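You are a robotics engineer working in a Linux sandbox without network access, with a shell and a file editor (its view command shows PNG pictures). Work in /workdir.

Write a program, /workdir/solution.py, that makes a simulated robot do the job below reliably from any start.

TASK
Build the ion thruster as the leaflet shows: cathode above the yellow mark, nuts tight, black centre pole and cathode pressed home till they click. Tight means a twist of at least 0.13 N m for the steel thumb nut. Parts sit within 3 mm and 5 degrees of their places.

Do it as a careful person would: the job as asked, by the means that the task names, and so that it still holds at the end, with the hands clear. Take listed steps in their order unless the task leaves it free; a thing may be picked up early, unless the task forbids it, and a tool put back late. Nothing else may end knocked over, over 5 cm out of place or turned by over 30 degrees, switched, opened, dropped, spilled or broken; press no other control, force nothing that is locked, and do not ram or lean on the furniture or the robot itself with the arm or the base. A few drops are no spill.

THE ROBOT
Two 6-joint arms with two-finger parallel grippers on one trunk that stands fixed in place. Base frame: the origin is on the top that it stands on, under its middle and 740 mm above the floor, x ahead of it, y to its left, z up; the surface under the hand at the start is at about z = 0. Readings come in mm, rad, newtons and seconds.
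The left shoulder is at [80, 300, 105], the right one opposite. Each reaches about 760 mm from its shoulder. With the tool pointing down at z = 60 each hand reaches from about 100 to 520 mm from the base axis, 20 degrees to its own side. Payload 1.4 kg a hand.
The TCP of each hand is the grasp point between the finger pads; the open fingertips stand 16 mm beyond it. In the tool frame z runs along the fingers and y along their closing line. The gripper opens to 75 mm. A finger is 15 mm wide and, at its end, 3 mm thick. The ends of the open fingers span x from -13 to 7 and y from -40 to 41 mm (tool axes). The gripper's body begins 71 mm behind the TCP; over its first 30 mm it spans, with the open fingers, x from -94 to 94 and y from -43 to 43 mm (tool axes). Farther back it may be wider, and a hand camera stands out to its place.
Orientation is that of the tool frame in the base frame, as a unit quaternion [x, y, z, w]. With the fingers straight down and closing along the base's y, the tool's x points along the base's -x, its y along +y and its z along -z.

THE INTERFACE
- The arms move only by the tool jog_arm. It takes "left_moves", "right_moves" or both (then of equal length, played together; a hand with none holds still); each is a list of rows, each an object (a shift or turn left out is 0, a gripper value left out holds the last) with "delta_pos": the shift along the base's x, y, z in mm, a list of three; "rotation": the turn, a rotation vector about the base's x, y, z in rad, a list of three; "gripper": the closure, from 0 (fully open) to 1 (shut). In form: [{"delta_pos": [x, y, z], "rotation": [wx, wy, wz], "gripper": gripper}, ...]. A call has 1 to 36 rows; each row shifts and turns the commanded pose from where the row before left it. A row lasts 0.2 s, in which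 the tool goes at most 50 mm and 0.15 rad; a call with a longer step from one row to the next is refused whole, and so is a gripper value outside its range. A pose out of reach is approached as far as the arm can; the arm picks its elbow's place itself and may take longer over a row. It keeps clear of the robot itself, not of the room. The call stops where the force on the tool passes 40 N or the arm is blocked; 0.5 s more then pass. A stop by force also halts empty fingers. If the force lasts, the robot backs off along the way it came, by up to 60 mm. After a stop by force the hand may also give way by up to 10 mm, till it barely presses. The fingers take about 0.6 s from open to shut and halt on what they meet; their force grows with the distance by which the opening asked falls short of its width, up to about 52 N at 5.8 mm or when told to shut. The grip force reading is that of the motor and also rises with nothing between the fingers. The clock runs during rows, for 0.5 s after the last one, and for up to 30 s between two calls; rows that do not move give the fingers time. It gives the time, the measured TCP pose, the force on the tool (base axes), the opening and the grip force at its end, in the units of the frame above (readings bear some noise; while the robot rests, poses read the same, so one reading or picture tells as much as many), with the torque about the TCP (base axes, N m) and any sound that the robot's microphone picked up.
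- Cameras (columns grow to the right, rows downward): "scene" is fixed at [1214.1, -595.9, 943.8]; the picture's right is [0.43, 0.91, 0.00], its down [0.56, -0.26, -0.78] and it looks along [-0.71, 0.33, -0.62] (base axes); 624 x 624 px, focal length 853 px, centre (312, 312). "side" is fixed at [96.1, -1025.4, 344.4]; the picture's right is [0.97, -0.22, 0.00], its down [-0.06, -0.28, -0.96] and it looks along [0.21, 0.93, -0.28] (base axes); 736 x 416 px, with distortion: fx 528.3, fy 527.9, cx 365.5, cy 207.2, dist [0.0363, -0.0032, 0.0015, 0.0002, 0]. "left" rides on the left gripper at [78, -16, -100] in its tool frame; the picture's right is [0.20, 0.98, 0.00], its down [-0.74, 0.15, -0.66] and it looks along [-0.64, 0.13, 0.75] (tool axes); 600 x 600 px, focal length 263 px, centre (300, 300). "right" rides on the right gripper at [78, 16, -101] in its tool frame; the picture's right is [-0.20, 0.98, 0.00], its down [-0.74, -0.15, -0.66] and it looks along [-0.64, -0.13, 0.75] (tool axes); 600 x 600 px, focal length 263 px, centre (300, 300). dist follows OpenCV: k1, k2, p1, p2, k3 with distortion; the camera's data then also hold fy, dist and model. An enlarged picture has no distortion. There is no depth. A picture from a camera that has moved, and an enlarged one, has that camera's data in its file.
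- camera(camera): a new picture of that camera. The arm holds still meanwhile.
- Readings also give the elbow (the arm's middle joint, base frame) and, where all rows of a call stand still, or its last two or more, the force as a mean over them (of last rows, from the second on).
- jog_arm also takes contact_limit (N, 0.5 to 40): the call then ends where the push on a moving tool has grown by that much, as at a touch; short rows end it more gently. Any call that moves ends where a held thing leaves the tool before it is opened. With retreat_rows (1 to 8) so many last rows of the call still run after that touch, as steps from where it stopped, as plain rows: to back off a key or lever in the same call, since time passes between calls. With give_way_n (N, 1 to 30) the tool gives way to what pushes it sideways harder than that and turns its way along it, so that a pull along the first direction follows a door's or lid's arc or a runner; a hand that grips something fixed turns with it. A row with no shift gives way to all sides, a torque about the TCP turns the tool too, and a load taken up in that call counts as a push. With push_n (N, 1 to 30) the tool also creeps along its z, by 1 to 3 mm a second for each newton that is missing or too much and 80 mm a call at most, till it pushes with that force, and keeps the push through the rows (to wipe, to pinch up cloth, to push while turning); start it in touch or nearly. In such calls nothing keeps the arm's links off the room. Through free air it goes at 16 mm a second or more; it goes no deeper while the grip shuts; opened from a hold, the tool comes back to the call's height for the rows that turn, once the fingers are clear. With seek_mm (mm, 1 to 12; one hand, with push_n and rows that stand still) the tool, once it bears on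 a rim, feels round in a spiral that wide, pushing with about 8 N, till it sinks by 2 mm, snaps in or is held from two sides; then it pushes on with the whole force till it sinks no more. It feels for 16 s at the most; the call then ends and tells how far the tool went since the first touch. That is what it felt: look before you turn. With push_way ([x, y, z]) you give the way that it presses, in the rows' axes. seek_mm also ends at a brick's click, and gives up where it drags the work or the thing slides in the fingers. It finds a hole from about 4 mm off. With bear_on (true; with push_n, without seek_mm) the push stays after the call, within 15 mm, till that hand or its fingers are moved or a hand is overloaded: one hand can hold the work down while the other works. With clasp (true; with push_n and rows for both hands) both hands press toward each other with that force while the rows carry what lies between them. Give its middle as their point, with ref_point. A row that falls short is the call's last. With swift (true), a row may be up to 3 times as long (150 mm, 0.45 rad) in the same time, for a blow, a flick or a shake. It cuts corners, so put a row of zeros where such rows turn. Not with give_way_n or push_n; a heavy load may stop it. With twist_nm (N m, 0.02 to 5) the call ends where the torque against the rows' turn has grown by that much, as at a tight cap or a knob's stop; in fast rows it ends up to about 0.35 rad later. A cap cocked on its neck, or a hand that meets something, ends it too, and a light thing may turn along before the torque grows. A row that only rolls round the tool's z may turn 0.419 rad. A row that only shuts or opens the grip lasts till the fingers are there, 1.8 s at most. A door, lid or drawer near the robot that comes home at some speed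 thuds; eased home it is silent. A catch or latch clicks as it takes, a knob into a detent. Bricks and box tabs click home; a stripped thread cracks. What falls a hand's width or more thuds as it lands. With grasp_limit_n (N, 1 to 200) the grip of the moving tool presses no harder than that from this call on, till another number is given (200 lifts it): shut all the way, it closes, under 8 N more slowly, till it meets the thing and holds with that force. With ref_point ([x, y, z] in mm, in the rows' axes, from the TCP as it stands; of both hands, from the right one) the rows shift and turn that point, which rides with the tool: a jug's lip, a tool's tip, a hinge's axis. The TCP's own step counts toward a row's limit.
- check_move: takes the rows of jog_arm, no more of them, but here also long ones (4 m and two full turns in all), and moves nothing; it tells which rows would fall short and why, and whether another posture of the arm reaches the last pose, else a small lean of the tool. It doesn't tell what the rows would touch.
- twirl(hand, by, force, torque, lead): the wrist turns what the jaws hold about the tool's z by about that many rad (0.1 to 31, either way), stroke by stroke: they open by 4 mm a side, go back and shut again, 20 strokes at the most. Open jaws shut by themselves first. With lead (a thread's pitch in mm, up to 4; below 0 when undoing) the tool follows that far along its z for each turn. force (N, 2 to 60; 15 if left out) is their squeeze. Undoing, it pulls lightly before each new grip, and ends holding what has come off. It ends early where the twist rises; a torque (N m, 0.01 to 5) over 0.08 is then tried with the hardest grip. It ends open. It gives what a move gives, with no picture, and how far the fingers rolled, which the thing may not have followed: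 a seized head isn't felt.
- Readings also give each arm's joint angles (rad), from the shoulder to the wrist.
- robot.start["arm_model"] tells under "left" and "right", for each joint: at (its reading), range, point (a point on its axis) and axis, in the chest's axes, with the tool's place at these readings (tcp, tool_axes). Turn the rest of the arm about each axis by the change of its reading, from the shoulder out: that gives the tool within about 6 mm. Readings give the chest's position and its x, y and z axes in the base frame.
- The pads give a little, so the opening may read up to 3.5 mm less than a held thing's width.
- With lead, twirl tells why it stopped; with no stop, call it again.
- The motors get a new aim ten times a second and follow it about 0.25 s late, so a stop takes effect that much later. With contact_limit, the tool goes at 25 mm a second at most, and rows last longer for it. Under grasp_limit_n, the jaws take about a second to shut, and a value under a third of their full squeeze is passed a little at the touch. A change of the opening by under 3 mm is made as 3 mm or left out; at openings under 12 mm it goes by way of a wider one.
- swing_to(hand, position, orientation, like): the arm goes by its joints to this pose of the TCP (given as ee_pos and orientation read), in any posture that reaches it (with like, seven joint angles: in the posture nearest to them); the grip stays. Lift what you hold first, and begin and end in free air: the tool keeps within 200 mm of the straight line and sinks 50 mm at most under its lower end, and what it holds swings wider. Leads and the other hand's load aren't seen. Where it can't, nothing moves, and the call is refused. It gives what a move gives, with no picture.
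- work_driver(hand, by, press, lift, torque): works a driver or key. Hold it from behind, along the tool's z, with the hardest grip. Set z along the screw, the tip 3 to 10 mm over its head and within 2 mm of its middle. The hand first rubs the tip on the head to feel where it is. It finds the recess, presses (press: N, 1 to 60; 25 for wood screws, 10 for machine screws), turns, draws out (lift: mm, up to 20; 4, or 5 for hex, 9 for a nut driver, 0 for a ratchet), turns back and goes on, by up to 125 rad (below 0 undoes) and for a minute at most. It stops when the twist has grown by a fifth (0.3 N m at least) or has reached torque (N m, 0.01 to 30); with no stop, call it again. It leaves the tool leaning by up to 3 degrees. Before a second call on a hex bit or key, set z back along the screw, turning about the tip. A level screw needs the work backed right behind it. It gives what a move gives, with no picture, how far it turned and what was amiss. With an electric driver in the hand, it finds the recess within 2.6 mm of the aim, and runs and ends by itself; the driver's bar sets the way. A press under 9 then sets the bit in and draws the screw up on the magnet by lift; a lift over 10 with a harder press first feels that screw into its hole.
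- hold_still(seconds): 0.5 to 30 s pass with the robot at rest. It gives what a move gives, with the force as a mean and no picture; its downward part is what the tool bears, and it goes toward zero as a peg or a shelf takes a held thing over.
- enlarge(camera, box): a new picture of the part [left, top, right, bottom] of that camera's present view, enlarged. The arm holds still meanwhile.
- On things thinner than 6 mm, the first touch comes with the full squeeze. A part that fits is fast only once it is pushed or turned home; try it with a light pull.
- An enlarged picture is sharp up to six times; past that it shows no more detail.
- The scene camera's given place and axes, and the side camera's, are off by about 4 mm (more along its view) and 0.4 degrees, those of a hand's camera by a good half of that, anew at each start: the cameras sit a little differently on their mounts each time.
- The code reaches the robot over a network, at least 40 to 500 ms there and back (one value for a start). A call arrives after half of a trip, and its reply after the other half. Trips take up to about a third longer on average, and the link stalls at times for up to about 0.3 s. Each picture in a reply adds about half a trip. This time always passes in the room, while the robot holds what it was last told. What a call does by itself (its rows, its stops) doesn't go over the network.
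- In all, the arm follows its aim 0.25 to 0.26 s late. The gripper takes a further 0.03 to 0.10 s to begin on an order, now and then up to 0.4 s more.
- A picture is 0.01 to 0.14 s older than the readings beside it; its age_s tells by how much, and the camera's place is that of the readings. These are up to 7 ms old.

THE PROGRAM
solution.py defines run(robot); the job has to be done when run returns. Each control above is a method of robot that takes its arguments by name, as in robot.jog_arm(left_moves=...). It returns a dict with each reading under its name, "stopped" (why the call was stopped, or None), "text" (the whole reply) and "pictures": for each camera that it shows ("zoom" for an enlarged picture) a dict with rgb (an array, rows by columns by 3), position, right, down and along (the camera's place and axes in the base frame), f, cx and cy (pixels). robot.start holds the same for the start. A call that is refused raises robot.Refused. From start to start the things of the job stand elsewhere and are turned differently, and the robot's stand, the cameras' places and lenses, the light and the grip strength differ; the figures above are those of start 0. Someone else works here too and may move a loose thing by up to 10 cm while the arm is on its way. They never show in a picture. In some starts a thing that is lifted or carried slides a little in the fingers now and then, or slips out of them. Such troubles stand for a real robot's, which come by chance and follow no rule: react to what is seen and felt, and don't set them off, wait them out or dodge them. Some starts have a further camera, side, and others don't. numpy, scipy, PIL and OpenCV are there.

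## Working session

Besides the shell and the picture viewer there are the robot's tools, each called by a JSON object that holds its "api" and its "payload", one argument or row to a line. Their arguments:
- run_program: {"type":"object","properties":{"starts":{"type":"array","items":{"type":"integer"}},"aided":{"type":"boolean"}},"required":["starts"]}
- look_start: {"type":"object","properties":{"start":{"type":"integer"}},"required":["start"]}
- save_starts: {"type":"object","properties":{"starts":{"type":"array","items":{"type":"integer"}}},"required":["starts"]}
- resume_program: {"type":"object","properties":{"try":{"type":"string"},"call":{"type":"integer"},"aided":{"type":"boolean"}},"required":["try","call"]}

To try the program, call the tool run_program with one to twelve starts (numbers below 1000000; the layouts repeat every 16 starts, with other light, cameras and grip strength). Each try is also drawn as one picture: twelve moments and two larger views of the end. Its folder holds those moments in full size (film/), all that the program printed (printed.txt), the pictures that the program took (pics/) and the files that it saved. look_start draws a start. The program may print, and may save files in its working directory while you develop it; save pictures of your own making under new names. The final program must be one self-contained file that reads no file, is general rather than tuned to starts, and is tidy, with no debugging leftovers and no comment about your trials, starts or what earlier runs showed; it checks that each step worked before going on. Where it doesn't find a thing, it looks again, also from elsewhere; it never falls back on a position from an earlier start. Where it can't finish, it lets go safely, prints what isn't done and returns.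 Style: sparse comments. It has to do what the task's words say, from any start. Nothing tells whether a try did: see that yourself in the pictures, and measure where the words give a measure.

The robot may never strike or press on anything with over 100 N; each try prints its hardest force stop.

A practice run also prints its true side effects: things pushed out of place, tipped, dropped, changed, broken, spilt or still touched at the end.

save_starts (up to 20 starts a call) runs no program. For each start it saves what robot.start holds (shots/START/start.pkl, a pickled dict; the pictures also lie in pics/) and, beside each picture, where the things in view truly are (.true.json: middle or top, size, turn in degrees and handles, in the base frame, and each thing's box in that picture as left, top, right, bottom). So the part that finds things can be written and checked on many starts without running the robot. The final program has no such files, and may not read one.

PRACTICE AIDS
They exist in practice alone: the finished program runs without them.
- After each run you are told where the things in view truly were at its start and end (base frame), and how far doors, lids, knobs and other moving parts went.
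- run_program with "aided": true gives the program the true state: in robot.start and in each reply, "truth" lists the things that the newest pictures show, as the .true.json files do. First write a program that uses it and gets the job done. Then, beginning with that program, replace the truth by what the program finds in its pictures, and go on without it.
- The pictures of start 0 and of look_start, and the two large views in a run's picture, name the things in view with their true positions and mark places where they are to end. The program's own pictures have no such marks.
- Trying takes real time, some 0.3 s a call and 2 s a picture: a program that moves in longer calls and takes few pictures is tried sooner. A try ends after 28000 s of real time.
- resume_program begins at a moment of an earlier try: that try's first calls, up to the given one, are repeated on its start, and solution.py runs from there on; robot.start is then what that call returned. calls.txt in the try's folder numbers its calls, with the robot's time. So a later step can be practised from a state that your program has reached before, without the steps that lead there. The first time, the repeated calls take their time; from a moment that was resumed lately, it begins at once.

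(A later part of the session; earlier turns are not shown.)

```bash
cd /workdir && cat src/e_finding.py src/f_world.py
```

```text
# ---------------------------------------------------------------- finding things

class Part(Body):
    def __init__(self, kind, pose):
        super().__init__(kind.shape, pose)
        self.kind, self.score, self.range = kind, 0.0, np.inf

    @property
    def upright(self):
        return self.pose[2, 2] > 0.9


def tints(colour):
    """Red and blue against green, and the brightness."""
    r, g, b = np.moveaxis(colour + 4.0, -1, 0)
    return r / g, b / g, g


def yellowish(colour):
    red, blue, light = tints(colour)
    return (blue < 0.68) & (red > 0.85) & ~coppery(colour) & (light > 30)


def fixture_guesses(pic):
    """Poses of the fixture around the picture's yellow patches; the camera's tilt may be far off."""
    P, D = (a[::3] for a in joined(FIXTURE.edges[:4]))
    turns = yaw(np.arange(0, 360, 5) * DEG) @ shift(-69, 0, -12)
    points, ways = (np.einsum("kij,nj->kni", turns[:, :3], np.c_[a, np.full(len(a), w)]) for a, w in ((P, 1), (D, 0)))
    _, _, stats, centres = cv2.connectedComponentsWithStats(yellowish(pic.soft).astype(np.uint8))
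    pose, guesses = pic.pose, []
    for area, centre in zip(stats[1:, 4], centres[1:]):
        spot = pic.on_level(centre, 12)
        patch = pic.project(spot + np.array([(14.5 * i, 14.5 * j, 0) for i, j in CORNERS]))
        if norm(spot - pic.eye) > 800 or not 0.2 < area / (cv2.contourArea(patch.astype(np.float32)) + 1) < 2.5:
            continue
        for cant, nod in product(np.arange(-6, 7, 3) * DEG, np.arange(-8, 9, 2) * DEG):
            pic.pose = pic.tool @ roll(cant) @ pitch(nod) @ inv(pic.tool) @ pose
            spot = pic.on_level(centre, 12)
            score = support(pic, *pic.tangents(points + spot, ways), 4).mean(1)
            guesses.append((score.max(), pose @ inv(pic.pose) @ shift(*spot) @ turns[score.argmax()]))
        pic.pose = pose
    return [T for _, T in sorted(guesses, key=lambda g: -g[0])[:6]]


class Plan:
    """A picture as seen from straight above, true to scale at one height."""

    def __init__(self, pic, level, size=640):
        self.corner = np.r_[pic.on_level(pic.centre * [1, 0.6], level)[:2].clip(pic.eye[:2] - 200, pic.eye[:2] + 200) - size / 2, level]
        self.pic, self.level = pic, level
        uv = pic.project(self.corner + vector(*np.meshgrid(np.arange(size), np.arange(size)), 0))
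        self.shown = sample(pic.free, uv) * pic.inside(uv)
        self.colour = sample(pic.soft, uv)
        self.field = direction_field(self.colour, sample(pic.plain, uv) * self.shown, pic.grain, 2)

    def place(self, rows, cols, level):
        return self.pic.on_level(self.pic.project(self.corner + vector(cols, rows, 0)), level)

    def circles(self, radii, level, most):
        """Centres of the best matches to concentric circles."""
        scale = (self.pic.eye[2] - self.level) / (self.pic.eye[2] - level)
        n = int(max(radii) * scale) + 4
        x, y = np.meshgrid(np.arange(-n, n + 1), np.arange(-n, n + 1))
        band = sum(np.exp(-0.5 * (np.hypot(x, y) - r * scale) ** 2) / r ** 0.5 for r in radii)
        band /= band.sum()
        a = 2 * np.arctan2(y, x)
        score = -sum(cv2.filter2D(self.field[..., i], -1, band * f(a)) for i, f in enumerate((np.cos, np.sin)))
        return self.place(*peaks(score, 9, 0.1, most), level)


def brass_heading(pic, spot):
    turns = np.arange(0, 360, 4) * DEG
    block = vector(*np.meshgrid(np.arange(32, 48, 3), np.arange(-9, 10, 3)), 24).reshape(-1, 3)
    share = yellowish(pic.colours(spot + np.einsum("kij,nj->kni", yaw(turns)[:, :3, :3], block))).mean(1)
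    return np.angle(share ** 4 @ np.exp(1j * turns)) if share.max() > 0.3 else None


def looks_right(pic, part, blockers):
    """Whether the colours on the part's near side and top suit its kind."""
    kind, eye = part.kind, apply(inv(part.pose), pic.eye)

    def colours(r, heights, around=np.linspace(-1, 1, 9)):
        a, z = np.meshgrid(heading(eye) + around, heights)
        P = apply(part.pose, vector(r * np.cos(a), r * np.sin(a), z).reshape(-1, 3))
        return pic.colours(P)[pic.sees(P, blockers)]

    def grey(c):
        red, blue, _ = tints(c)
        return len(c) > 2 and np.mean((red > 0.74) & (red < 1.25) & (blue < 1.32) & (blue > 0.7)) > 0.55

    def light(c):
        return np.median(c[:, 1]) if len(c) else np.nan

    whole = np.arange(16) * np.pi / 8
    if kind is CATHODE:
        return grey(colours(8, [18, 20], np.linspace(-0.6, 0.6, 5))) and not coppery(colours(7, [28, 36, 44])).any()
    if kind is PLATE:
        return grey(colours(36, [4], whole))
    r = kind.width / 2
    side = colours(r, kind.height * np.array([0.3, 0.5, 0.7]))
    copper = len(side) > 2 and coppery(side).mean() > 0.4
    steep = angle(eye - [0, 0, kind.height], UP) < 12 * DEG
    if (kind in (LARGE_COIL, SMALL_COIL)) != copper and not steep:
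        return False
    top = colours(r - (1.5 if kind is CHANNEL else 3.2), [kind.height], whole)
    if kind is POLE:
        return light(top) < 0.62 * light(colours(r + 8, [0], whole)) and light(colours(2, [16], whole)) < 1.3 * light(top) + 8
    if kind is NUT:
        return grey(top) and light(colours(1, [16], whole)) < 0.85 * light(top)
    return kind is RING or grey(top)


def standing_guesses(pic, plans, kind, floor):
    top = TRAY_FLOOR + kind.height
    level = 46 if top > 35 else 16
    if level not in plans:
        plans[level] = Plan(pic, level)
    for spot in plans[level].circles(kind.circles, top, 3 * kind.count + 5):
        spot = pic.on_level(pic.project(spot), floor(spot) + kind.height) - kind.height * UP
        a = brass_heading(pic, spot) if kind is PLATE else 0.0
        if a is not None:
            yield shift(*spot) @ yaw(a)


def lying_guesses(pic, plans, floor):
    """Poses of the cathode around white patches of the size of its collar."""
    if 16 not in plans:
        plans[16] = Plan(pic, 16)
    plan = plans[16]
    white = plan.colour.min(2)
    spots = plan.place(*peaks((cv2.GaussianBlur(white, (0, 0), 2.5) - cv2.GaussianBlur(white, (0, 0), 7)) * plan.shown, 11, 5, 80), 15)
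    spots = np.array([pic.on_level(pic.project(s), floor(s) + 8) for s in spots]).reshape(-1, 1, 3)
    poses = frame(p=spots) @ yaw(np.arange(0, 360, 6) * DEG) @ pitch(92 * DEG) @ shift(0, 0, -19)
    poses = poses @ yaw(heading(inv(poses) @ np.r_[pic.eye, 1]))
    P, D = (a[::2] for a in CATHODE.shape.outline(np.array([300.0, 0.0, 26.0])))
    R = np.swapaxes(poses[..., :3, :3], -1, -2)
    scores = support(pic, *pic.tangents(P @ R + poses[..., None, :3, 3], D @ R), 2).mean(-1)
    best = scores.argmax(1)
    for i in np.argsort(-scores.max(1))[:6]:
        yield from (poses[i, best[i]], poses[i, best[i] - 30])


class BenchMap:
    """What colour the bench top has where, summed over pictures."""
    CELL, CORNER, CELLS = 4.0, np.array([-100.0, -900.0, 4.0]), (400, 260)

    def __init__(self):
        self.spots = self.CORNER + self.CELL * vector(*np.meshgrid(*map(np.arange, self.CELLS[::-1])), 0)
        self.votes = {name: np.zeros(self.CELLS) for name in ("green", "blue", "black", "white")}

    def add(self, pic):
        uv = pic.project(self.spots)
        weight = sample(pic.free, uv) * pic.inside(uv) * (300 / norm(self.spots - pic.eye, axis=-1)) ** 3
        red, blue, light = tints(sample(pic.soft, uv))
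        green = (red < 0.8) & (blue > 0.8) & (blue < 1.24)
        if (green * weight).sum() > 100:
            usual = np.average(light, weights=green * weight)
            masks = green, (red < 0.85) & (blue > 1.24), (red > 0.8) & (light < 0.7 * usual), (red > 0.85) & (light > usual)
            for votes, mask in zip(self.votes.values(), masks):
                votes += mask * weight

    def bare(self, radius):
        """Spots with nothing but green bench top within the radius."""
        green = self.votes["green"] > 0.5 * sum(self.votes.values()) + 0.02
        room = cv2.distanceTransform(cv2.medianBlur(green.astype(np.uint8), 5), cv2.DIST_L2, 5) * self.CELL
        return self.spots[::4, ::4][room[::4, ::4] > radius]

    def rectangle(self, colour, width, depth, near, within):
        """The pose of the rectangle that is most of that colour, with green along its sides."""
        total = sum(self.votes.values()) + 0.05
        mine, green = self.votes[colour] / total, self.votes["green"] / total
        n = int(np.hypot(width, depth) / 2 / self.CELL) + 5
        grid = self.CELL * vector(*np.meshgrid(np.arange(-n, n + 1), np.arange(-n, n + 1)), 0)
        best = (0.0, None)
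        allowed = norm(self.spots - near, axis=-1) < within
        for a in np.arange(0, 90 if width == depth else 180, 2) * DEG:
            out = (np.abs(apply(yaw(-a), grid)[..., :2]) - [width / 2, depth / 2]).max(-1)
            kernel = np.clip(-out / self.CELL, -1, 1) * (out < 14) * np.where(out > -14, 1, 0.1)
            score = cv2.filter2D(mine - green, -1, kernel / np.abs(kernel).sum()) * allowed
            best = max(best, (score.max(), shift(*self.spots.reshape(-1, 3)[score.argmax(), :2], 0) @ yaw(a)), key=lambda b: b[0])
        return best


# ---------------------------------------------------------------- what is known of the room

NOISE = spread([0.15, 0.15, 0.2], 0.08)
SURE, LIKELY = 0.75, 0.6  # shares of a part's edges that the picture bears out
STANDING = spread([3, 3, 2], [0.5, 0.5, 4])
LYING = spread([3, 3, 3], [7, 7, 1])
EASEL = Shape([Hull([(x, y, z) for x in (-215, 215) for y, z in ((-102, 0), (-102, 10), (-25, 270), (100, 270), (100, 0))])], grid=40)
MOUNTS = [Body(Shape([Cylinder(52, 0, 110), Cylinder(35, 0, 900)], grid=40), np.eye(4)),
          *(Body(Shape([Cylinder(48, 0, 160), box(-38, 38, -102, 102, 0, 8)], grid=40), shift(60, y, 0)) for y in (300, -300))]


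class World:
    def __init__(self):
        self.belief, self.map = Belief(), BenchMap()
        self.built, self.loose = [], []  # built parts are in the fixture's frame
        self.trays, self.easels, self.anchored = [], [], False

    def origin(self, x=None):
        x = self.belief.x if x is None else x
        return shift(x[..., -3], x[..., -2], 0) @ yaw(x[..., -1])

    def thruster(self, *without):
        return Body(Group([Body(FIXTURE, np.eye(4)), *(p for p in self.built if p not in without)]), self.origin())

    def things(self, *without):
        return [p for p in self.loose if p not in without] + [self.thruster(*without)] * self.anchored + self.easels

    def floor(self, spot):
        return TRAY_FLOOR * any(np.abs(apply(inv(t.pose), spot)[:2]).max() < 122 for t in self.trays)

    def safe_height(self):
        return 20 + max([STUD_TOP] + [p.points[:, 2].max() for p in self.built])

    def blockers(self, arm, *without):
        load = [Body(arm.held.shape, arm.tool @ arm.hold)] if arm.held and arm.held not in without else []
        return self.things(*without) + load

    def measure(self, pic, body, pose_of, free, blockers, least):
        """Fits the body in the picture and learns from a good fit how the arm is off."""
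        arm = pic.arm

        def seen(x):
            return inv(arm.tool_at(pic.q, x) @ arm.mount) @ pose_of(x)

        found = fit(arm.posed(pic), body, 2 * (self.belief.doubt(seen) + free) + spread(1, 0.4), blockers)
        if found.score >= least:
            relative = inv(pic.pose) @ found.pose
            self.belief.update(seen, relative, found.info, free + NOISE)
            found.pose = arm.posed(pic).pose @ relative
        return found

    def sight_thruster(self, pic):
        others = [b for b in self.blockers(pic.arm) if not isinstance(b.shape, Group)]
        return self.measure(pic, self.thruster(), self.origin, 0, others, 0.5).score >= 0.5

    def find_thruster(self, pic):
        """Looks for the thruster with an arm, or a thruster, that may be far from where it is believed."""
        arm, shape = pic.arm, self.thruster().shape
        fits = [fit(arm.posed(pic), Body(shape, T), spread(5, 2.5)) for T in fixture_guesses(pic)]
        for nod, twist in product((-5, 0, 5), (-4, 0, 4)) if self.anchored else ():
            T = pic.tool @ pitch(nod * DEG) @ yaw(twist * DEG) @ inv(pic.tool) @ self.origin()
            fits.append(fit(pic, Body(shape, T), spread(10, 2.5), tries=2))
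        best = max(fits, key=lambda f: f.score * (f.count > 200), default=None)
        if not best or best.score < 0.6 or best.count <= 200:
            return False
        if not self.anchored or norm((best.pose - self.origin())[:2, 3]) > 70:
            self.belief.fade(np.arange(-3, 0), 0, np.array([100, 100, 0.5]))
            self.belief.x[-3:] = *best.pose[:2, 3], heading(best.pose[:, 0])
        self.belief.update(lambda x: inv(arm.tool_at(pic.q, x) @ arm.mount) @ self.origin(x), inv(pic.pose) @ best.pose, best.info,
                           spread(2, 0.5))
        self.anchored = True
        return self.sight_thruster(pic)

    def check_hold(self, arm, pic, doubt):
        """Measures how the held part sits in the fingers, between which it may slide and swing."""
        cov = carried(spread([doubt, 0.4, doubt], [0.6, doubt, 0.3 * doubt]), shift(0, 0, -PAD) @ arm.hold)
        found = fit(pic, Body(arm.held.shape, arm.posed(pic).tool @ arm.hold), cov, self.things())
        if found.score >= 0.5:
            arm.hold = inv(pic.tool) @ found.pose
        return found.score >= 0.5

    def lacking(self, arm, kind):
        return kind.count - sum(p.kind is kind for p in self.loose + self.built + [arm.held] if p)

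    def twinned(self, part):
        return any(p is not part and p.kind is part.kind and norm(p.middle - part.middle) < 12 for p in self.loose)

    def clashes(self, part):
        P = part.points
        return self.twinned(part) or any(b.clearance(P, 0) < -3.5 for b in self.things(part) + MOUNTS)

    def match(self, pic, part, cov, tries=1):
        """The part's fit; it scores nothing where too little of the part shows or its colours are wrong."""
        blockers = self.blockers(pic.arm, part)
        found = fit(pic, part, cov, blockers, tries)
        there = Part(part.kind, found.pose)
        if found.score < 0.3 or found.count < 0.45 * len(visible_edges(pic, there, (), False)[0]) or not looks_right(pic, there, blockers):
            found.score = 0.0
        return found

    def rested(self, part):
        """The nearest pose in which the part rests on the bench or a tray, and how freely it may differ from that."""
        if part.upright:
            return shift(*part.pose[:2, 3], self.floor(part.middle)) @ yaw(heading(part.pose[:, 0])), spread([30, 30, 0.5], [0.4, 0.4, 30])
        low = min(apply(part.pose, part.shape.corners), key=lambda p: p[2])
        return shift(0, 0, self.floor(low) - low[2]) @ part.pose, carried(spread([30, 30, 0.7], 30), frame(part.pose[:3, :3]))

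    def inspect(self, arm, part, doubt=4.0):
        """Measures a loose part in an enlarged picture; tells whether it is there."""
        pic = arm.zoom(part.points, 3 * doubt + 5)
        found = self.match(pic, part, spread(doubt, [1, 1, 4] if part.upright else [5, 5, 1]), 3)
        if found.score < SURE:
            found = max(found, self.match(pic, part, spread(doubt, 8), 3), key=lambda f: f.score)
        if found.score < LIKELY:
            return False
        part.pose, part.range, part.score = found.pose, norm(part.middle - pic.eye), found.score
        rest, free = self.rested(part)
        relative, off = inv(pic.pose) @ part.pose, offset(inv(rest) @ part.pose)
        if self.trays and part.range < 300 and norm(off[:3]) < 5 and norm(off[3:]) < 4 * DEG:
            self.belief.update(lambda x: inv(arm.tool_at(pic.q, x) @ arm.mount) @ rest, relative, found.info, free + NOISE)
            off = offset(inv(rest) @ arm.posed(pic).pose @ relative)
            part.pose = rest @ nudge(np.linalg.solve(found.info + inv(free), found.info @ off))
        return True

    def recheck(self, pic):
        """Forgets the parts that should show in the picture and don't."""
        for part in list(self.loose):
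            far = norm(part.middle - pic.eye)
            P, _ = visible_edges(pic, part, (), False)
            if far > min(330, 1.5 * part.range + 100) or pic.sees(apply(part.pose, P), self.blockers(pic.arm, part)).mean() < 0.8:
                continue
            found = self.match(pic, part, STANDING if part.upright else LYING)
            if found.score > SURE:
                part.pose, part.range = found.pose, far
            if not (found.score > SURE or self.inspect(pic.arm, part)) or self.twinned(part):
                self.loose.remove(part)
            pic.arm.posed(pic)

    def scan(self, pic):
        """Brings what is known of the loose parts up to date with the picture."""
        arm, plans = pic.arm, {}
        self.map.add(arm.posed(pic))
        self.recheck(pic)
        for kind in KINDS:
            if sum(p.kind is kind for p in self.built) == kind.count or kind is CATHODE and self.lacking(arm, kind) <= 0:
                continue
            guesses = lying_guesses(pic, plans, self.floor) if kind is CATHODE else standing_guesses(pic, plans, kind, self.floor)
            fresh = []
            for part in (Part(kind, T) for T in guesses):
                part.range = norm(part.middle - pic.eye)
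                if part.range < 480 and not self.clashes(part):
                    found = self.match(pic, part, STANDING if part.upright else LYING)
                    part.pose, part.score = found.pose, found.score
                    fresh += [part] * int(found.score > (0.55 if part.upright else 0.4))
            for part in sorted(fresh, key=lambda p: -p.score)[:kind.count + 1]:
                if not self.clashes(part) and (part.score > SURE or self.lacking(arm, kind) > 0 and self.inspect(arm, part)):
                    self.loose.append(part)
            while self.lacking(arm, kind) < 0:
                self.loose.remove(max((p for p in self.loose if p.kind is kind), key=lambda p: p.range))
            arm.posed(pic)

    def find_furniture(self):
        middle = self.origin()[:3, 3]
        trays = [self.map.rectangle(colour, 250, 250, middle, 600) for colour in ("blue", "black")]
        self.trays = [Body(TRAY, T) for score, T in trays if score > 0.4]
        score, T = self.map.rectangle("white", 420, 193, middle, 430)
        self.easels = [Body(EASEL, T @ yaw(np.pi * (apply(inv(T), middle)[1] > 0)))] if score > 0.1 else []


def calibrate(arm):
    """Finds from the fingers where the hand camera really sits."""
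    info, pull = inv(spread(3, 0.2)), np.zeros(6)
    for gap in (45, OPENING):
        arm.open(gap)
        edges = finger_outline(arm.gap, arm.mount[:3, 3])
        pic = arm.zoom(apply(arm.tool, edges.outline(None)[0]), 4)
        pic.pose, pic.hand = arm.given_mount, []
        found = fit(pic, Body(edges, np.eye(4)), spread(2, 0.2))
        if found.score > LIKELY:
            info, pull = info + found.info, pull + found.info @ offset(found.pose)
    arm.mount = inv(nudge(np.linalg.solve(info, pull))) @ arm.given_mount
```

```bash
cd /workdir && cat src/g_planning.py; cat dev/full.py dev/hooks.py dev/dbg.sh dev/ov.py dev/off.py dev/ed.py
```

```text
# ---------------------------------------------------------------- planning

SPIN = 10 * DEG
SPINS = yaw(np.arange(36) * SPIN)
LEANS = np.arange(-120, 121, 8) * DEG  # about the closing line; above 0 the camera's side goes down
TUCKED = np.array([-0.25, 1.5, 1.35, 0.0, 0.0])
LINK_RADIUS, RISE, SLACK = 48.0, 30.0, 0.1


@cache
def hand_shape(gap):
    return Group([*gripper(np.eye(4), gap), Body(CAMERA, np.eye(4))])


def lowest(tools, points):
    return (tools[..., 2, :3] @ points.T).min(-1) + tools[..., 2, 3]


def between(stops, step=0.08):
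    legs = [np.linspace(a, b, 2 + int(np.abs(b - a).max() / step))[1:] for a, b in zip(stops, stops[1:])]
    return np.vstack([stops[0], *legs])


def lifted(arm, q, height, load=None):
    """The postures, raised about the shoulder till the hand and its load are above the height."""
    q, points = np.array(q), hand_shape(OPENING).corners
    if load is not None:
        points = np.vstack([points, apply(load.pose, load.shape.corners)])
    for _ in range(4):
        tools = arm.tool_at(q)
        lever = norm(tools[..., :2, 3] - arm.base[:2, 3], axis=-1).clip(150)
        q[..., 1] -= (height - lowest(tools, points)).clip(0) / lever
    return q


def clearance(arm, postures, gap, obstacles):
    """How near the hand and the links come to the bench and the obstacles."""
    tools, least = arm.tool_at(postures), np.inf
    joints = linkage(postures)
    motor = joints[3] + 60 * (yaw(postures[:, 0]) @ pitch(postures[:, 1:4].sum(1) - np.pi))[:, :3, 0]
    links = np.vstack([*np.linspace(joints[1], joints[2], 6), joints[3], motor])
    links = apply(arm.base, links)
    P = np.vstack([apply(T, hand_shape(gap).points) for T in tools])
    lo, hi = P.min(0) - 10, P.max(0) + 10
    for b in obstacles:
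        if np.all((b.middle + b.shape.radius > lo) & (b.middle - b.shape.radius < hi)):
            least = min(least, b.clearance(P, 10))
        if b.shape is EASEL:
            least = min(least, b.clearance(links, 60) - LINK_RADIUS)
    return min(least, P[:, 2].min(), links[:, 2].min() - LINK_RADIUS)


class Option:
    def __init__(self, cost, **details):
        self.cost = cost
        self.__dict__.update(details)


def cheapest(bounds, exact, limit=np.inf):
    """The best of the options exact(i), of which none costs less than bounds[i]."""
    best = None
    for i in np.argsort(bounds):
        if bounds[i] >= limit - SLACK:
            break
        option = exact(i, limit)
        if option and option.cost < limit:
            best, limit = option, option.cost
    return best


class Site:
    """A pose at which a part is taken or put, by a straight way that is rise long. fussy weighs the tool's slant."""

    def __init__(self, world, kind, pose, rise=RISE, spares=(7.0, 3.5), without=(), fussy=0.0):
        self.kind, self.rise, self.spares, self.fussy, self.height = kind, rise, spares, fussy, world.safe_height()
        self.poses = pose[None] if kind is PLATE else pose @ SPINS
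        self.obstacles = world.things(*without) + world.trays + MOUNTS

    def bounds(self, arm, grips):
        """What the slant and the strain on the joints cost, for each grip and each spin of the part."""
        tools = self.poses @ grips[:, None]
        low, high = arm.joints(tools), arm.joints(shift(0, 0, self.rise) @ tools)
        room, slant = np.minimum(arm.margin(low), arm.margin(high)), angle(tools[..., :3, 2], -UP)
        cost = (1 - room / 0.16).clip(0) ** 2 + 0.15 * np.abs(low[..., 4]) + 0.06 * low[..., 5] ** 2
        cost += 0.15 * slant + self.fussy * (0.5 * slant + 2 * slant ** 2)
        return np.where((room > 0.03) & (lowest(tools, hand_shape(self.kind.width).corners) > 0.5), cost, np.inf)

    def stance(self, arm, grip, bounds, limit=np.inf):
        def exact(i, limit):
            tool = self.poses[i] @ grip
            way = arm.joints(shift(0, 0, np.linspace(0, self.rise, 2 + int(self.rise / 12))) @ tool)
            arc = between([way[-1], lifted(arm, way[-1], self.height)], 0.07)
            options = []
            for extra, spare in zip((0, 0.5), self.spares):
                gap = self.kind.width + 2 * spare
                room = clearance(arm, way[:1], gap, self.obstacles)
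                if room > 0.5 and bounds[i] + extra + crowding(room) < limit:
                    room = min(room, clearance(arm, np.vstack([way[1:], arc[1:]]), gap, self.obstacles))
                    if room > 0.5:
                        options.append(Option(bounds[i] + extra + crowding(room), pose=self.poses[i], tool=tool, above=way[-1], gap=gap))
                        limit = min(limit, options[-1].cost)
            return min(options, key=lambda o: o.cost, default=None)

        return cheapest(bounds, exact, limit)


def crowding(room):
    return max(0.0, 1 - room / 6) ** 2 * 2


@cache
def grips_of(kind):
    """The poses that the tool may have in the frame of a part that it holds."""
    sides = shift(BORE_X, 0, 0) @ yaw(np.array([90, -90]) * DEG) if kind is PLATE else np.eye(4)[None]
    grips = sides[:, None] @ shift(0, 0, kind.grip) @ pitch(-LEANS) @ DOWN @ shift(0, 0, -PAD)
    return grips.reshape(-1, 4, 4)


def pokes_at(kind):
    """The same for a push on its top with the lower edge of the shut fingertips."""
    edge = 0.6 + 5 * np.sign(LEANS)
    return shift(0, 0, kind.height) @ pitch(-LEANS) @ DOWN @ shift(-edge, 0, -TIP)


def serve(arms, grips, sites, limit=np.inf):
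    """The arm and grip that serve all the sites best, with a stance for each."""
    tables = [[site.bounds(arm, grips) for site in sites] for arm in arms]
    least = np.array([[t.min(1) for t in table] for table in tables])

    def exact(i, limit):
        (a, k), cost, stances = divmod(i, len(grips)), 0.0, []
        for n, site in enumerate(sites):
            stances.append(site.stance(arms[a], grips[k], tables[a][n][k], limit - cost - least[a, n + 1:, k].sum()))
            if not stances[-1]:
                return None
            cost += stances[-1].cost
        return Option(cost, arm=arms[a], grip=grips[k], stance=stances[0])

    return cheapest(least.sum(1).ravel(), exact, limit)


def route(world, arm, goal, load):
    """Postures from where the arm is to straight above the goal, over everything that stands on the bench."""
    tucks = [np.r_[q[0], TUCKED] for q in (arm.q, goal)]
    for stops in ([arm.q, goal], [arm.q, *tucks, goal]):
        level = lifted(arm, between(stops), world.safe_height(), load)
        if clearance(arm, level[1:], OPENING, world.easels + MOUNTS) > min(8, clearance(arm, level[[0, -1]], OPENING, world.easels + MOUNTS) - 1):
            break
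    return np.vstack([between([arm.q, level[0]])[1:], level[1:]])


def overhead(arm, azimuth, radius, height=150.0, lean=0.0):
    return arm.joints(arm.base @ yaw(azimuth) @ shift(radius, 0, height) @ pitch(-lean) @ DOWN)


def viewpoint(world, arm, spot):
    """A posture from which the hand camera sees the spot below the fingers."""
    local = apply(inv(arm.base), spot)
    for back, lean in product(range(20, 400, 60), np.array([0, 10, 20, 30]) * DEG):
        q = overhead(arm, heading(local), max(150, norm(local[:2]) - back - 150 * np.tan(lean)), lean=lean)
        if arm.margin(q) > 0.08 and clearance(arm, q[None], OPENING, world.easels + MOUNTS) > 9:
            return q
    return None


def run(robot):
    try:
        if STATE: b = restore(robot, STATE)
        else:
            b = Builder(Recorder(robot)); b.done = 0; b.survey(); save(b, 'survey')
        for step, seat in list(b.steps())[b.done:]:
            b.persist(step, seat); b.done += 1
            save(b, f's{b.done}')
        for arm in b.arms: b.park(arm)
        print('DONE')
    except Exception:
        note(_tb.format_exc()); print(_tb.format_exc()[-120:])


# ================================================================ DEV HOOKS
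import pickle as _pk, time as _time, os as _os, sys as _sys, traceback as _tb, base64 as _b64, zlib as _zl, io as _io
np.set_printoptions(precision=2, suppress=True, linewidth=220)
_D = open('debug.txt', 'w'); _R = None; _T0 = _time.time()
def note(*a): print(f'[{_R.n if _R else 0} {_time.time() - _T0:.0f}s]', *a, file=_D, flush=True)
def _o(T): return offset(T) * [1, 1, 1, 57.3, 57.3, 57.3]


class Recorder:
    def __init__(self, robot, n=0):
        global _R
        _R = self
        self._r, self.start, self.Refused, self.n, self.shots = robot, robot.start, robot.Refused, n, 0
        self._f = open('log.pkl', 'wb')
        self._put('start', {}, robot.start)

    def _put(self, name, args, reply):
        slim = dict(reply)
        slim['pictures'] = {k: {a: b for a, b in v.items() if a != 'rgb'} for k, v in reply.get('pictures', {}).items()}
        _pk.dump((self.n, name, args, slim), self._f); self._f.flush()

    def __getattr__(self, name):
        def call(**args):
            self.n += 1
            try: reply = getattr(self._r, name)(**args)
            except self.Refused as e:
                note('REFUSED', name, e); raise
            self._put(name, args, reply)
            if name not in ('camera', 'enlarge'):
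                side = args.get('hand') or ('left' if 'left_moves' in args else 'right')
                extra = {k: v for k, v in reply.items() if not k.startswith(('left_', 'right_', 'chest')) and k not in ('text', 'time_s', 'pictures', 'truth') and v and 'allow' not in k}
                if 'stopped' in extra: extra['stopped'] = extra['stopped'].replace('; the commanded pose is now the measured one', '').replace('stopped in ', '')[:90]
                opts = {k: (len(v) if k.endswith('moves') else v) for k, v in args.items()}
                note('   ', name, opts, np.array(reply[side + '_ee_pos']), 'F', np.array(reply[side + '_force']), 'M', np.array(reply[side + '_ft_torque']), 'gap', reply[side + '_finger_gap'], reply[side + '_grasp_force'], extra or '')
            return reply
        return call


_SHAPES = {id(k.shape): k.name for k in KINDS}
_fit0, _pic0 = fit, Arm.picture
_os.makedirs('ov', exist_ok=True)
def _picture(self, box=None):
    pic = _pic0(self, box); pic.n = _R.n; return pic
Arm.picture = _picture
def fit(pic, body, cov, blockers=(), tries=3):
    f = _fit0(pic, body, cov, blockers, tries)
    up = [_sys._getframe(i).f_code.co_name for i in (1, 2)]
    if 'scan' not in up and up[0] != 'find_thruster' and '<listcomp>' not in up:
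        name = _SHAPES.get(id(body.shape), 'thruster' if isinstance(body.shape, Group) else 'fingers')
        if 'recheck' not in up or f.score < SURE: note('  fit', up[1], up[0], name, f'{f.score:.2f}/{f.count}', _o(inv(body.pose) @ f.pose), 'at', f.pose[:3, 3].round(1), f'f={pic.f:.0f}')
        if 'recheck' not in up:
            if not hasattr(pic, 'ov'): pic.ov = pic.rgb.copy()
            P, D = visible_edges(pic, Body(body.shape, f.pose), blockers)
            if len(P) > 2:
                uv, t = pic.tangents(apply(f.pose, P), D @ f.pose[:3, :3].T); at, _ = edges_across(pic, uv, t, 3)
                for q, o in zip(uv, np.abs(at).min(1)): cv2.circle(pic.ov, tuple(np.round(q).astype(int)), 1, (0, 255, 0) if o < 1.1 else (255, 0, 0), -1)
            cv2.putText(pic.ov, str(pic.n), (5, 25), 0, 0.8, (255, 255, 0), 2)
            cv2.imwrite(f'ov_{pic.n:04d}.jpg', pic.ov[..., ::-1])
    return f


def _show(v):
    if isinstance(v, Arm): return v.side
    if isinstance(v, Part): return f'{v.kind.name}@{v.middle.round()}'
    if isinstance(v, Seat): return f'seat {v.kind.name}{v.local[:3, 3]}'
    if isinstance(v, Kind): return v.name
    if isinstance(v, Site): return f'site{v.poses[0, :3, 3].round()}'
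    if isinstance(v, Option): return 'opt(' + ' '.join(f'{k}={_show(x)}' for k, x in v.__dict__.items() if k not in ('pose', 'tool')) + ')'
    if isinstance(v, np.ndarray) and v.shape == (4, 4): return str(_o(v).round(1))
    if isinstance(v, (list, tuple)): return '[' + ', '.join(_show(x) for x in v[:16]) + ']'
    if isinstance(v, (float, np.floating)): return f'{v:.2f}'
    if callable(v) or isinstance(v, Picture): return '.'
    return str(v)
def _trace(cls, *names):
    for name in names:
        def wrap(f, name=name):
            def g(self, *a, **k):
                note(name, *map(_show, a))
                try: r = f(self, *a, **k)
                except Trouble as e:
                    note(name, 'TROUBLE', e); raise
                if r is not None: note(name, '->', _show(r))
                return r
            return g
        if hasattr(cls, name): setattr(cls, name, wrap(getattr(cls, name)))
_scan0 = World.scan
def _scan(self, pic):
    old, t = list(self.loose), _time.time(); _scan0(self, pic)
    note(f'scan {_time.time() - t:.1f}s', '+', [f'{_show(p)} {p.score:.2f}' for p in self.loose if p not in old], '-', [_show(p) for p in old if p not in self.loose])
World.scan = _scan
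_trace(Builder, *[n for c in (Handler, Builder) for n in c.__dict__ if not n.startswith('_') and n not in ('travel', 'cross', 'lookout', 'site', 'rests', 'sight', 'stance', 'park', 'steps', 'persist', 'descend', 'let_go')])
_trace(World, 'find_thruster'); _trace(Wrench, 'stroke'); _trace(Fitting, 'insert')
_look0 = Fitting.look
def _look(self):
    r = _look0(self); note('MISS', r, self.miss * [1, 1, 1, 57, 57, 57]); return r
Fitting.look = _look

_GLOBALS = {n: v for n, v in globals().items() if isinstance(v, (Kind, Shape))}
_GLOBALS.update({'shape ' + k.name: k.shape for k in KINDS}); _GLOBALS.update({f'seat{i}': s for i, s in enumerate(SEATS)})
class _P(_pk.Pickler):
    def persistent_id(self, o):
        if isinstance(o, Recorder): return 'robot'
        if isinstance(o, Picture): return 'lens'
        if isinstance(o, (Kind, Shape, Seat)): return next((n for n, v in _GLOBALS.items() if v is o), None)
    def reducer_override(self, o):
        return (eval, (o.__name__,)) if False else NotImplemented
def save(b, tag):
    _sys.modules.setdefault(__name__, type(_sys)(__name__)).__dict__.update({k: v for k, v in globals().items() if isinstance(v, type)})
    f = _io.BytesIO(); _P(f).dump((_R.n, b, [(s.part, s.clicked) for s in SEATS])); open(f'state_{_R.n}_{tag}.bin', 'wb').write(_zl.compress(f.getvalue())); note('SAVED', _R.n, tag)
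def restore(robot, blob):
    r = Recorder(robot)
    class U(_pk.Unpickler):
        def persistent_load(self, n):
            if n == 'robot': return r
            if n == 'lens': return Picture(dict(rgb=np.zeros((600, 600, 3), np.uint8), f=263.1, cx=300, cy=300, right=[1, 0, 0], down=[0, 1, 0], along=[0, 0, 1], position=[0, 0, 0]))
            return _GLOBALS[n]
        def find_class(self, module, name):
            return globals()[name] if not module.startswith(('numpy', 'scipy', 'builtins', 'copyreg')) else super().find_class(module, name)
    r.n, b, seats = U(_io.BytesIO(_zl.decompress(_b64.b64decode(blob)))).load()
    for s, v in zip(SEATS, seats): s.part, s.clicked = v
    return b
STATE = None
#!/bin/bash
# dbg.sh run from to
f=$(ls -d /workdir/runs/$1*|head -1)/debug.txt
awk -v a=${2:-0} -v b=${3:-99999} '/^\[[0-9]+ /{n=substr($1,2)+0} n>=a&&n<=b' $f | sed -E 's/ \{"(left|right) joints allow[^}]*\}//; s/_moves//; s/jog_arm //; s/ +/ /g; s/\[ /[/g; s/ \]/]/g; s/'"'"'//g' | cut -c1-${4:-250}
import sys,glob,cv2,numpy as np
run=glob.glob(f'/workdir/runs/{sys.argv[1]}*')[0];ims=[]
for n in sys.argv[2:]:
    if n.startswith('f'): im=cv2.imread(sorted(glob.glob(f'{run}/film/*'))[int(n[1:])])
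    else: im=cv2.imread(f'{run}/ov_{int(n):04d}.jpg')
    if im is not None: ims.append(cv2.resize(im,(600,600)) if im.shape[:2]!=(600,600) else im)
k=min(3,len(ims));out=np.zeros((600*((len(ims)+k-1)//k),600*k,3),np.uint8)
for i,im in enumerate(ims): out[i//k*600:i//k*600+600,i%k*600:i%k*600+600]=im
cv2.imwrite('/workdir/pics/a.png',out)
# offline tools: restore a saved state
from lib import *
import os
_c=os.getcwd();os.makedirs('/tmp/off',exist_ok=True);os.chdir('/tmp/off')
exec(open('/workdir/dev/hooks.py').read())
os.chdir(_c)
def note(*a):
    if VERB: print(*a)
VERB=False
class Dummy:
    start={'pictures':{}};Refused=Exception
def state(path):
    c=os.getcwd();p=sorted(glob.glob('/workdir/runs/'+path),key=lambda p:int(p.split('/')[-1].split('_')[1]))[-1];os.chdir('/tmp/off');b=restore(Dummy(),_b64.b64encode(open(p,'rb').read()));os.chdir(c);return b
def sub(path, old, new):
    path='/workdir/src/'+path if '/' not in path else path
    s=open(path).read(); assert s.count(old)==1,(path,old,s.count(old)); open(path,'w').write(s.replace(old,new))
def between(path, a, b, new):
    path='/workdir/src/'+path if '/' not in path else path
    s=open(path).read(); i=s.index(a); j=s.index(b,i+1) if b else len(s); open(path,'w').write(s[:i]+new+s[j:])
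```

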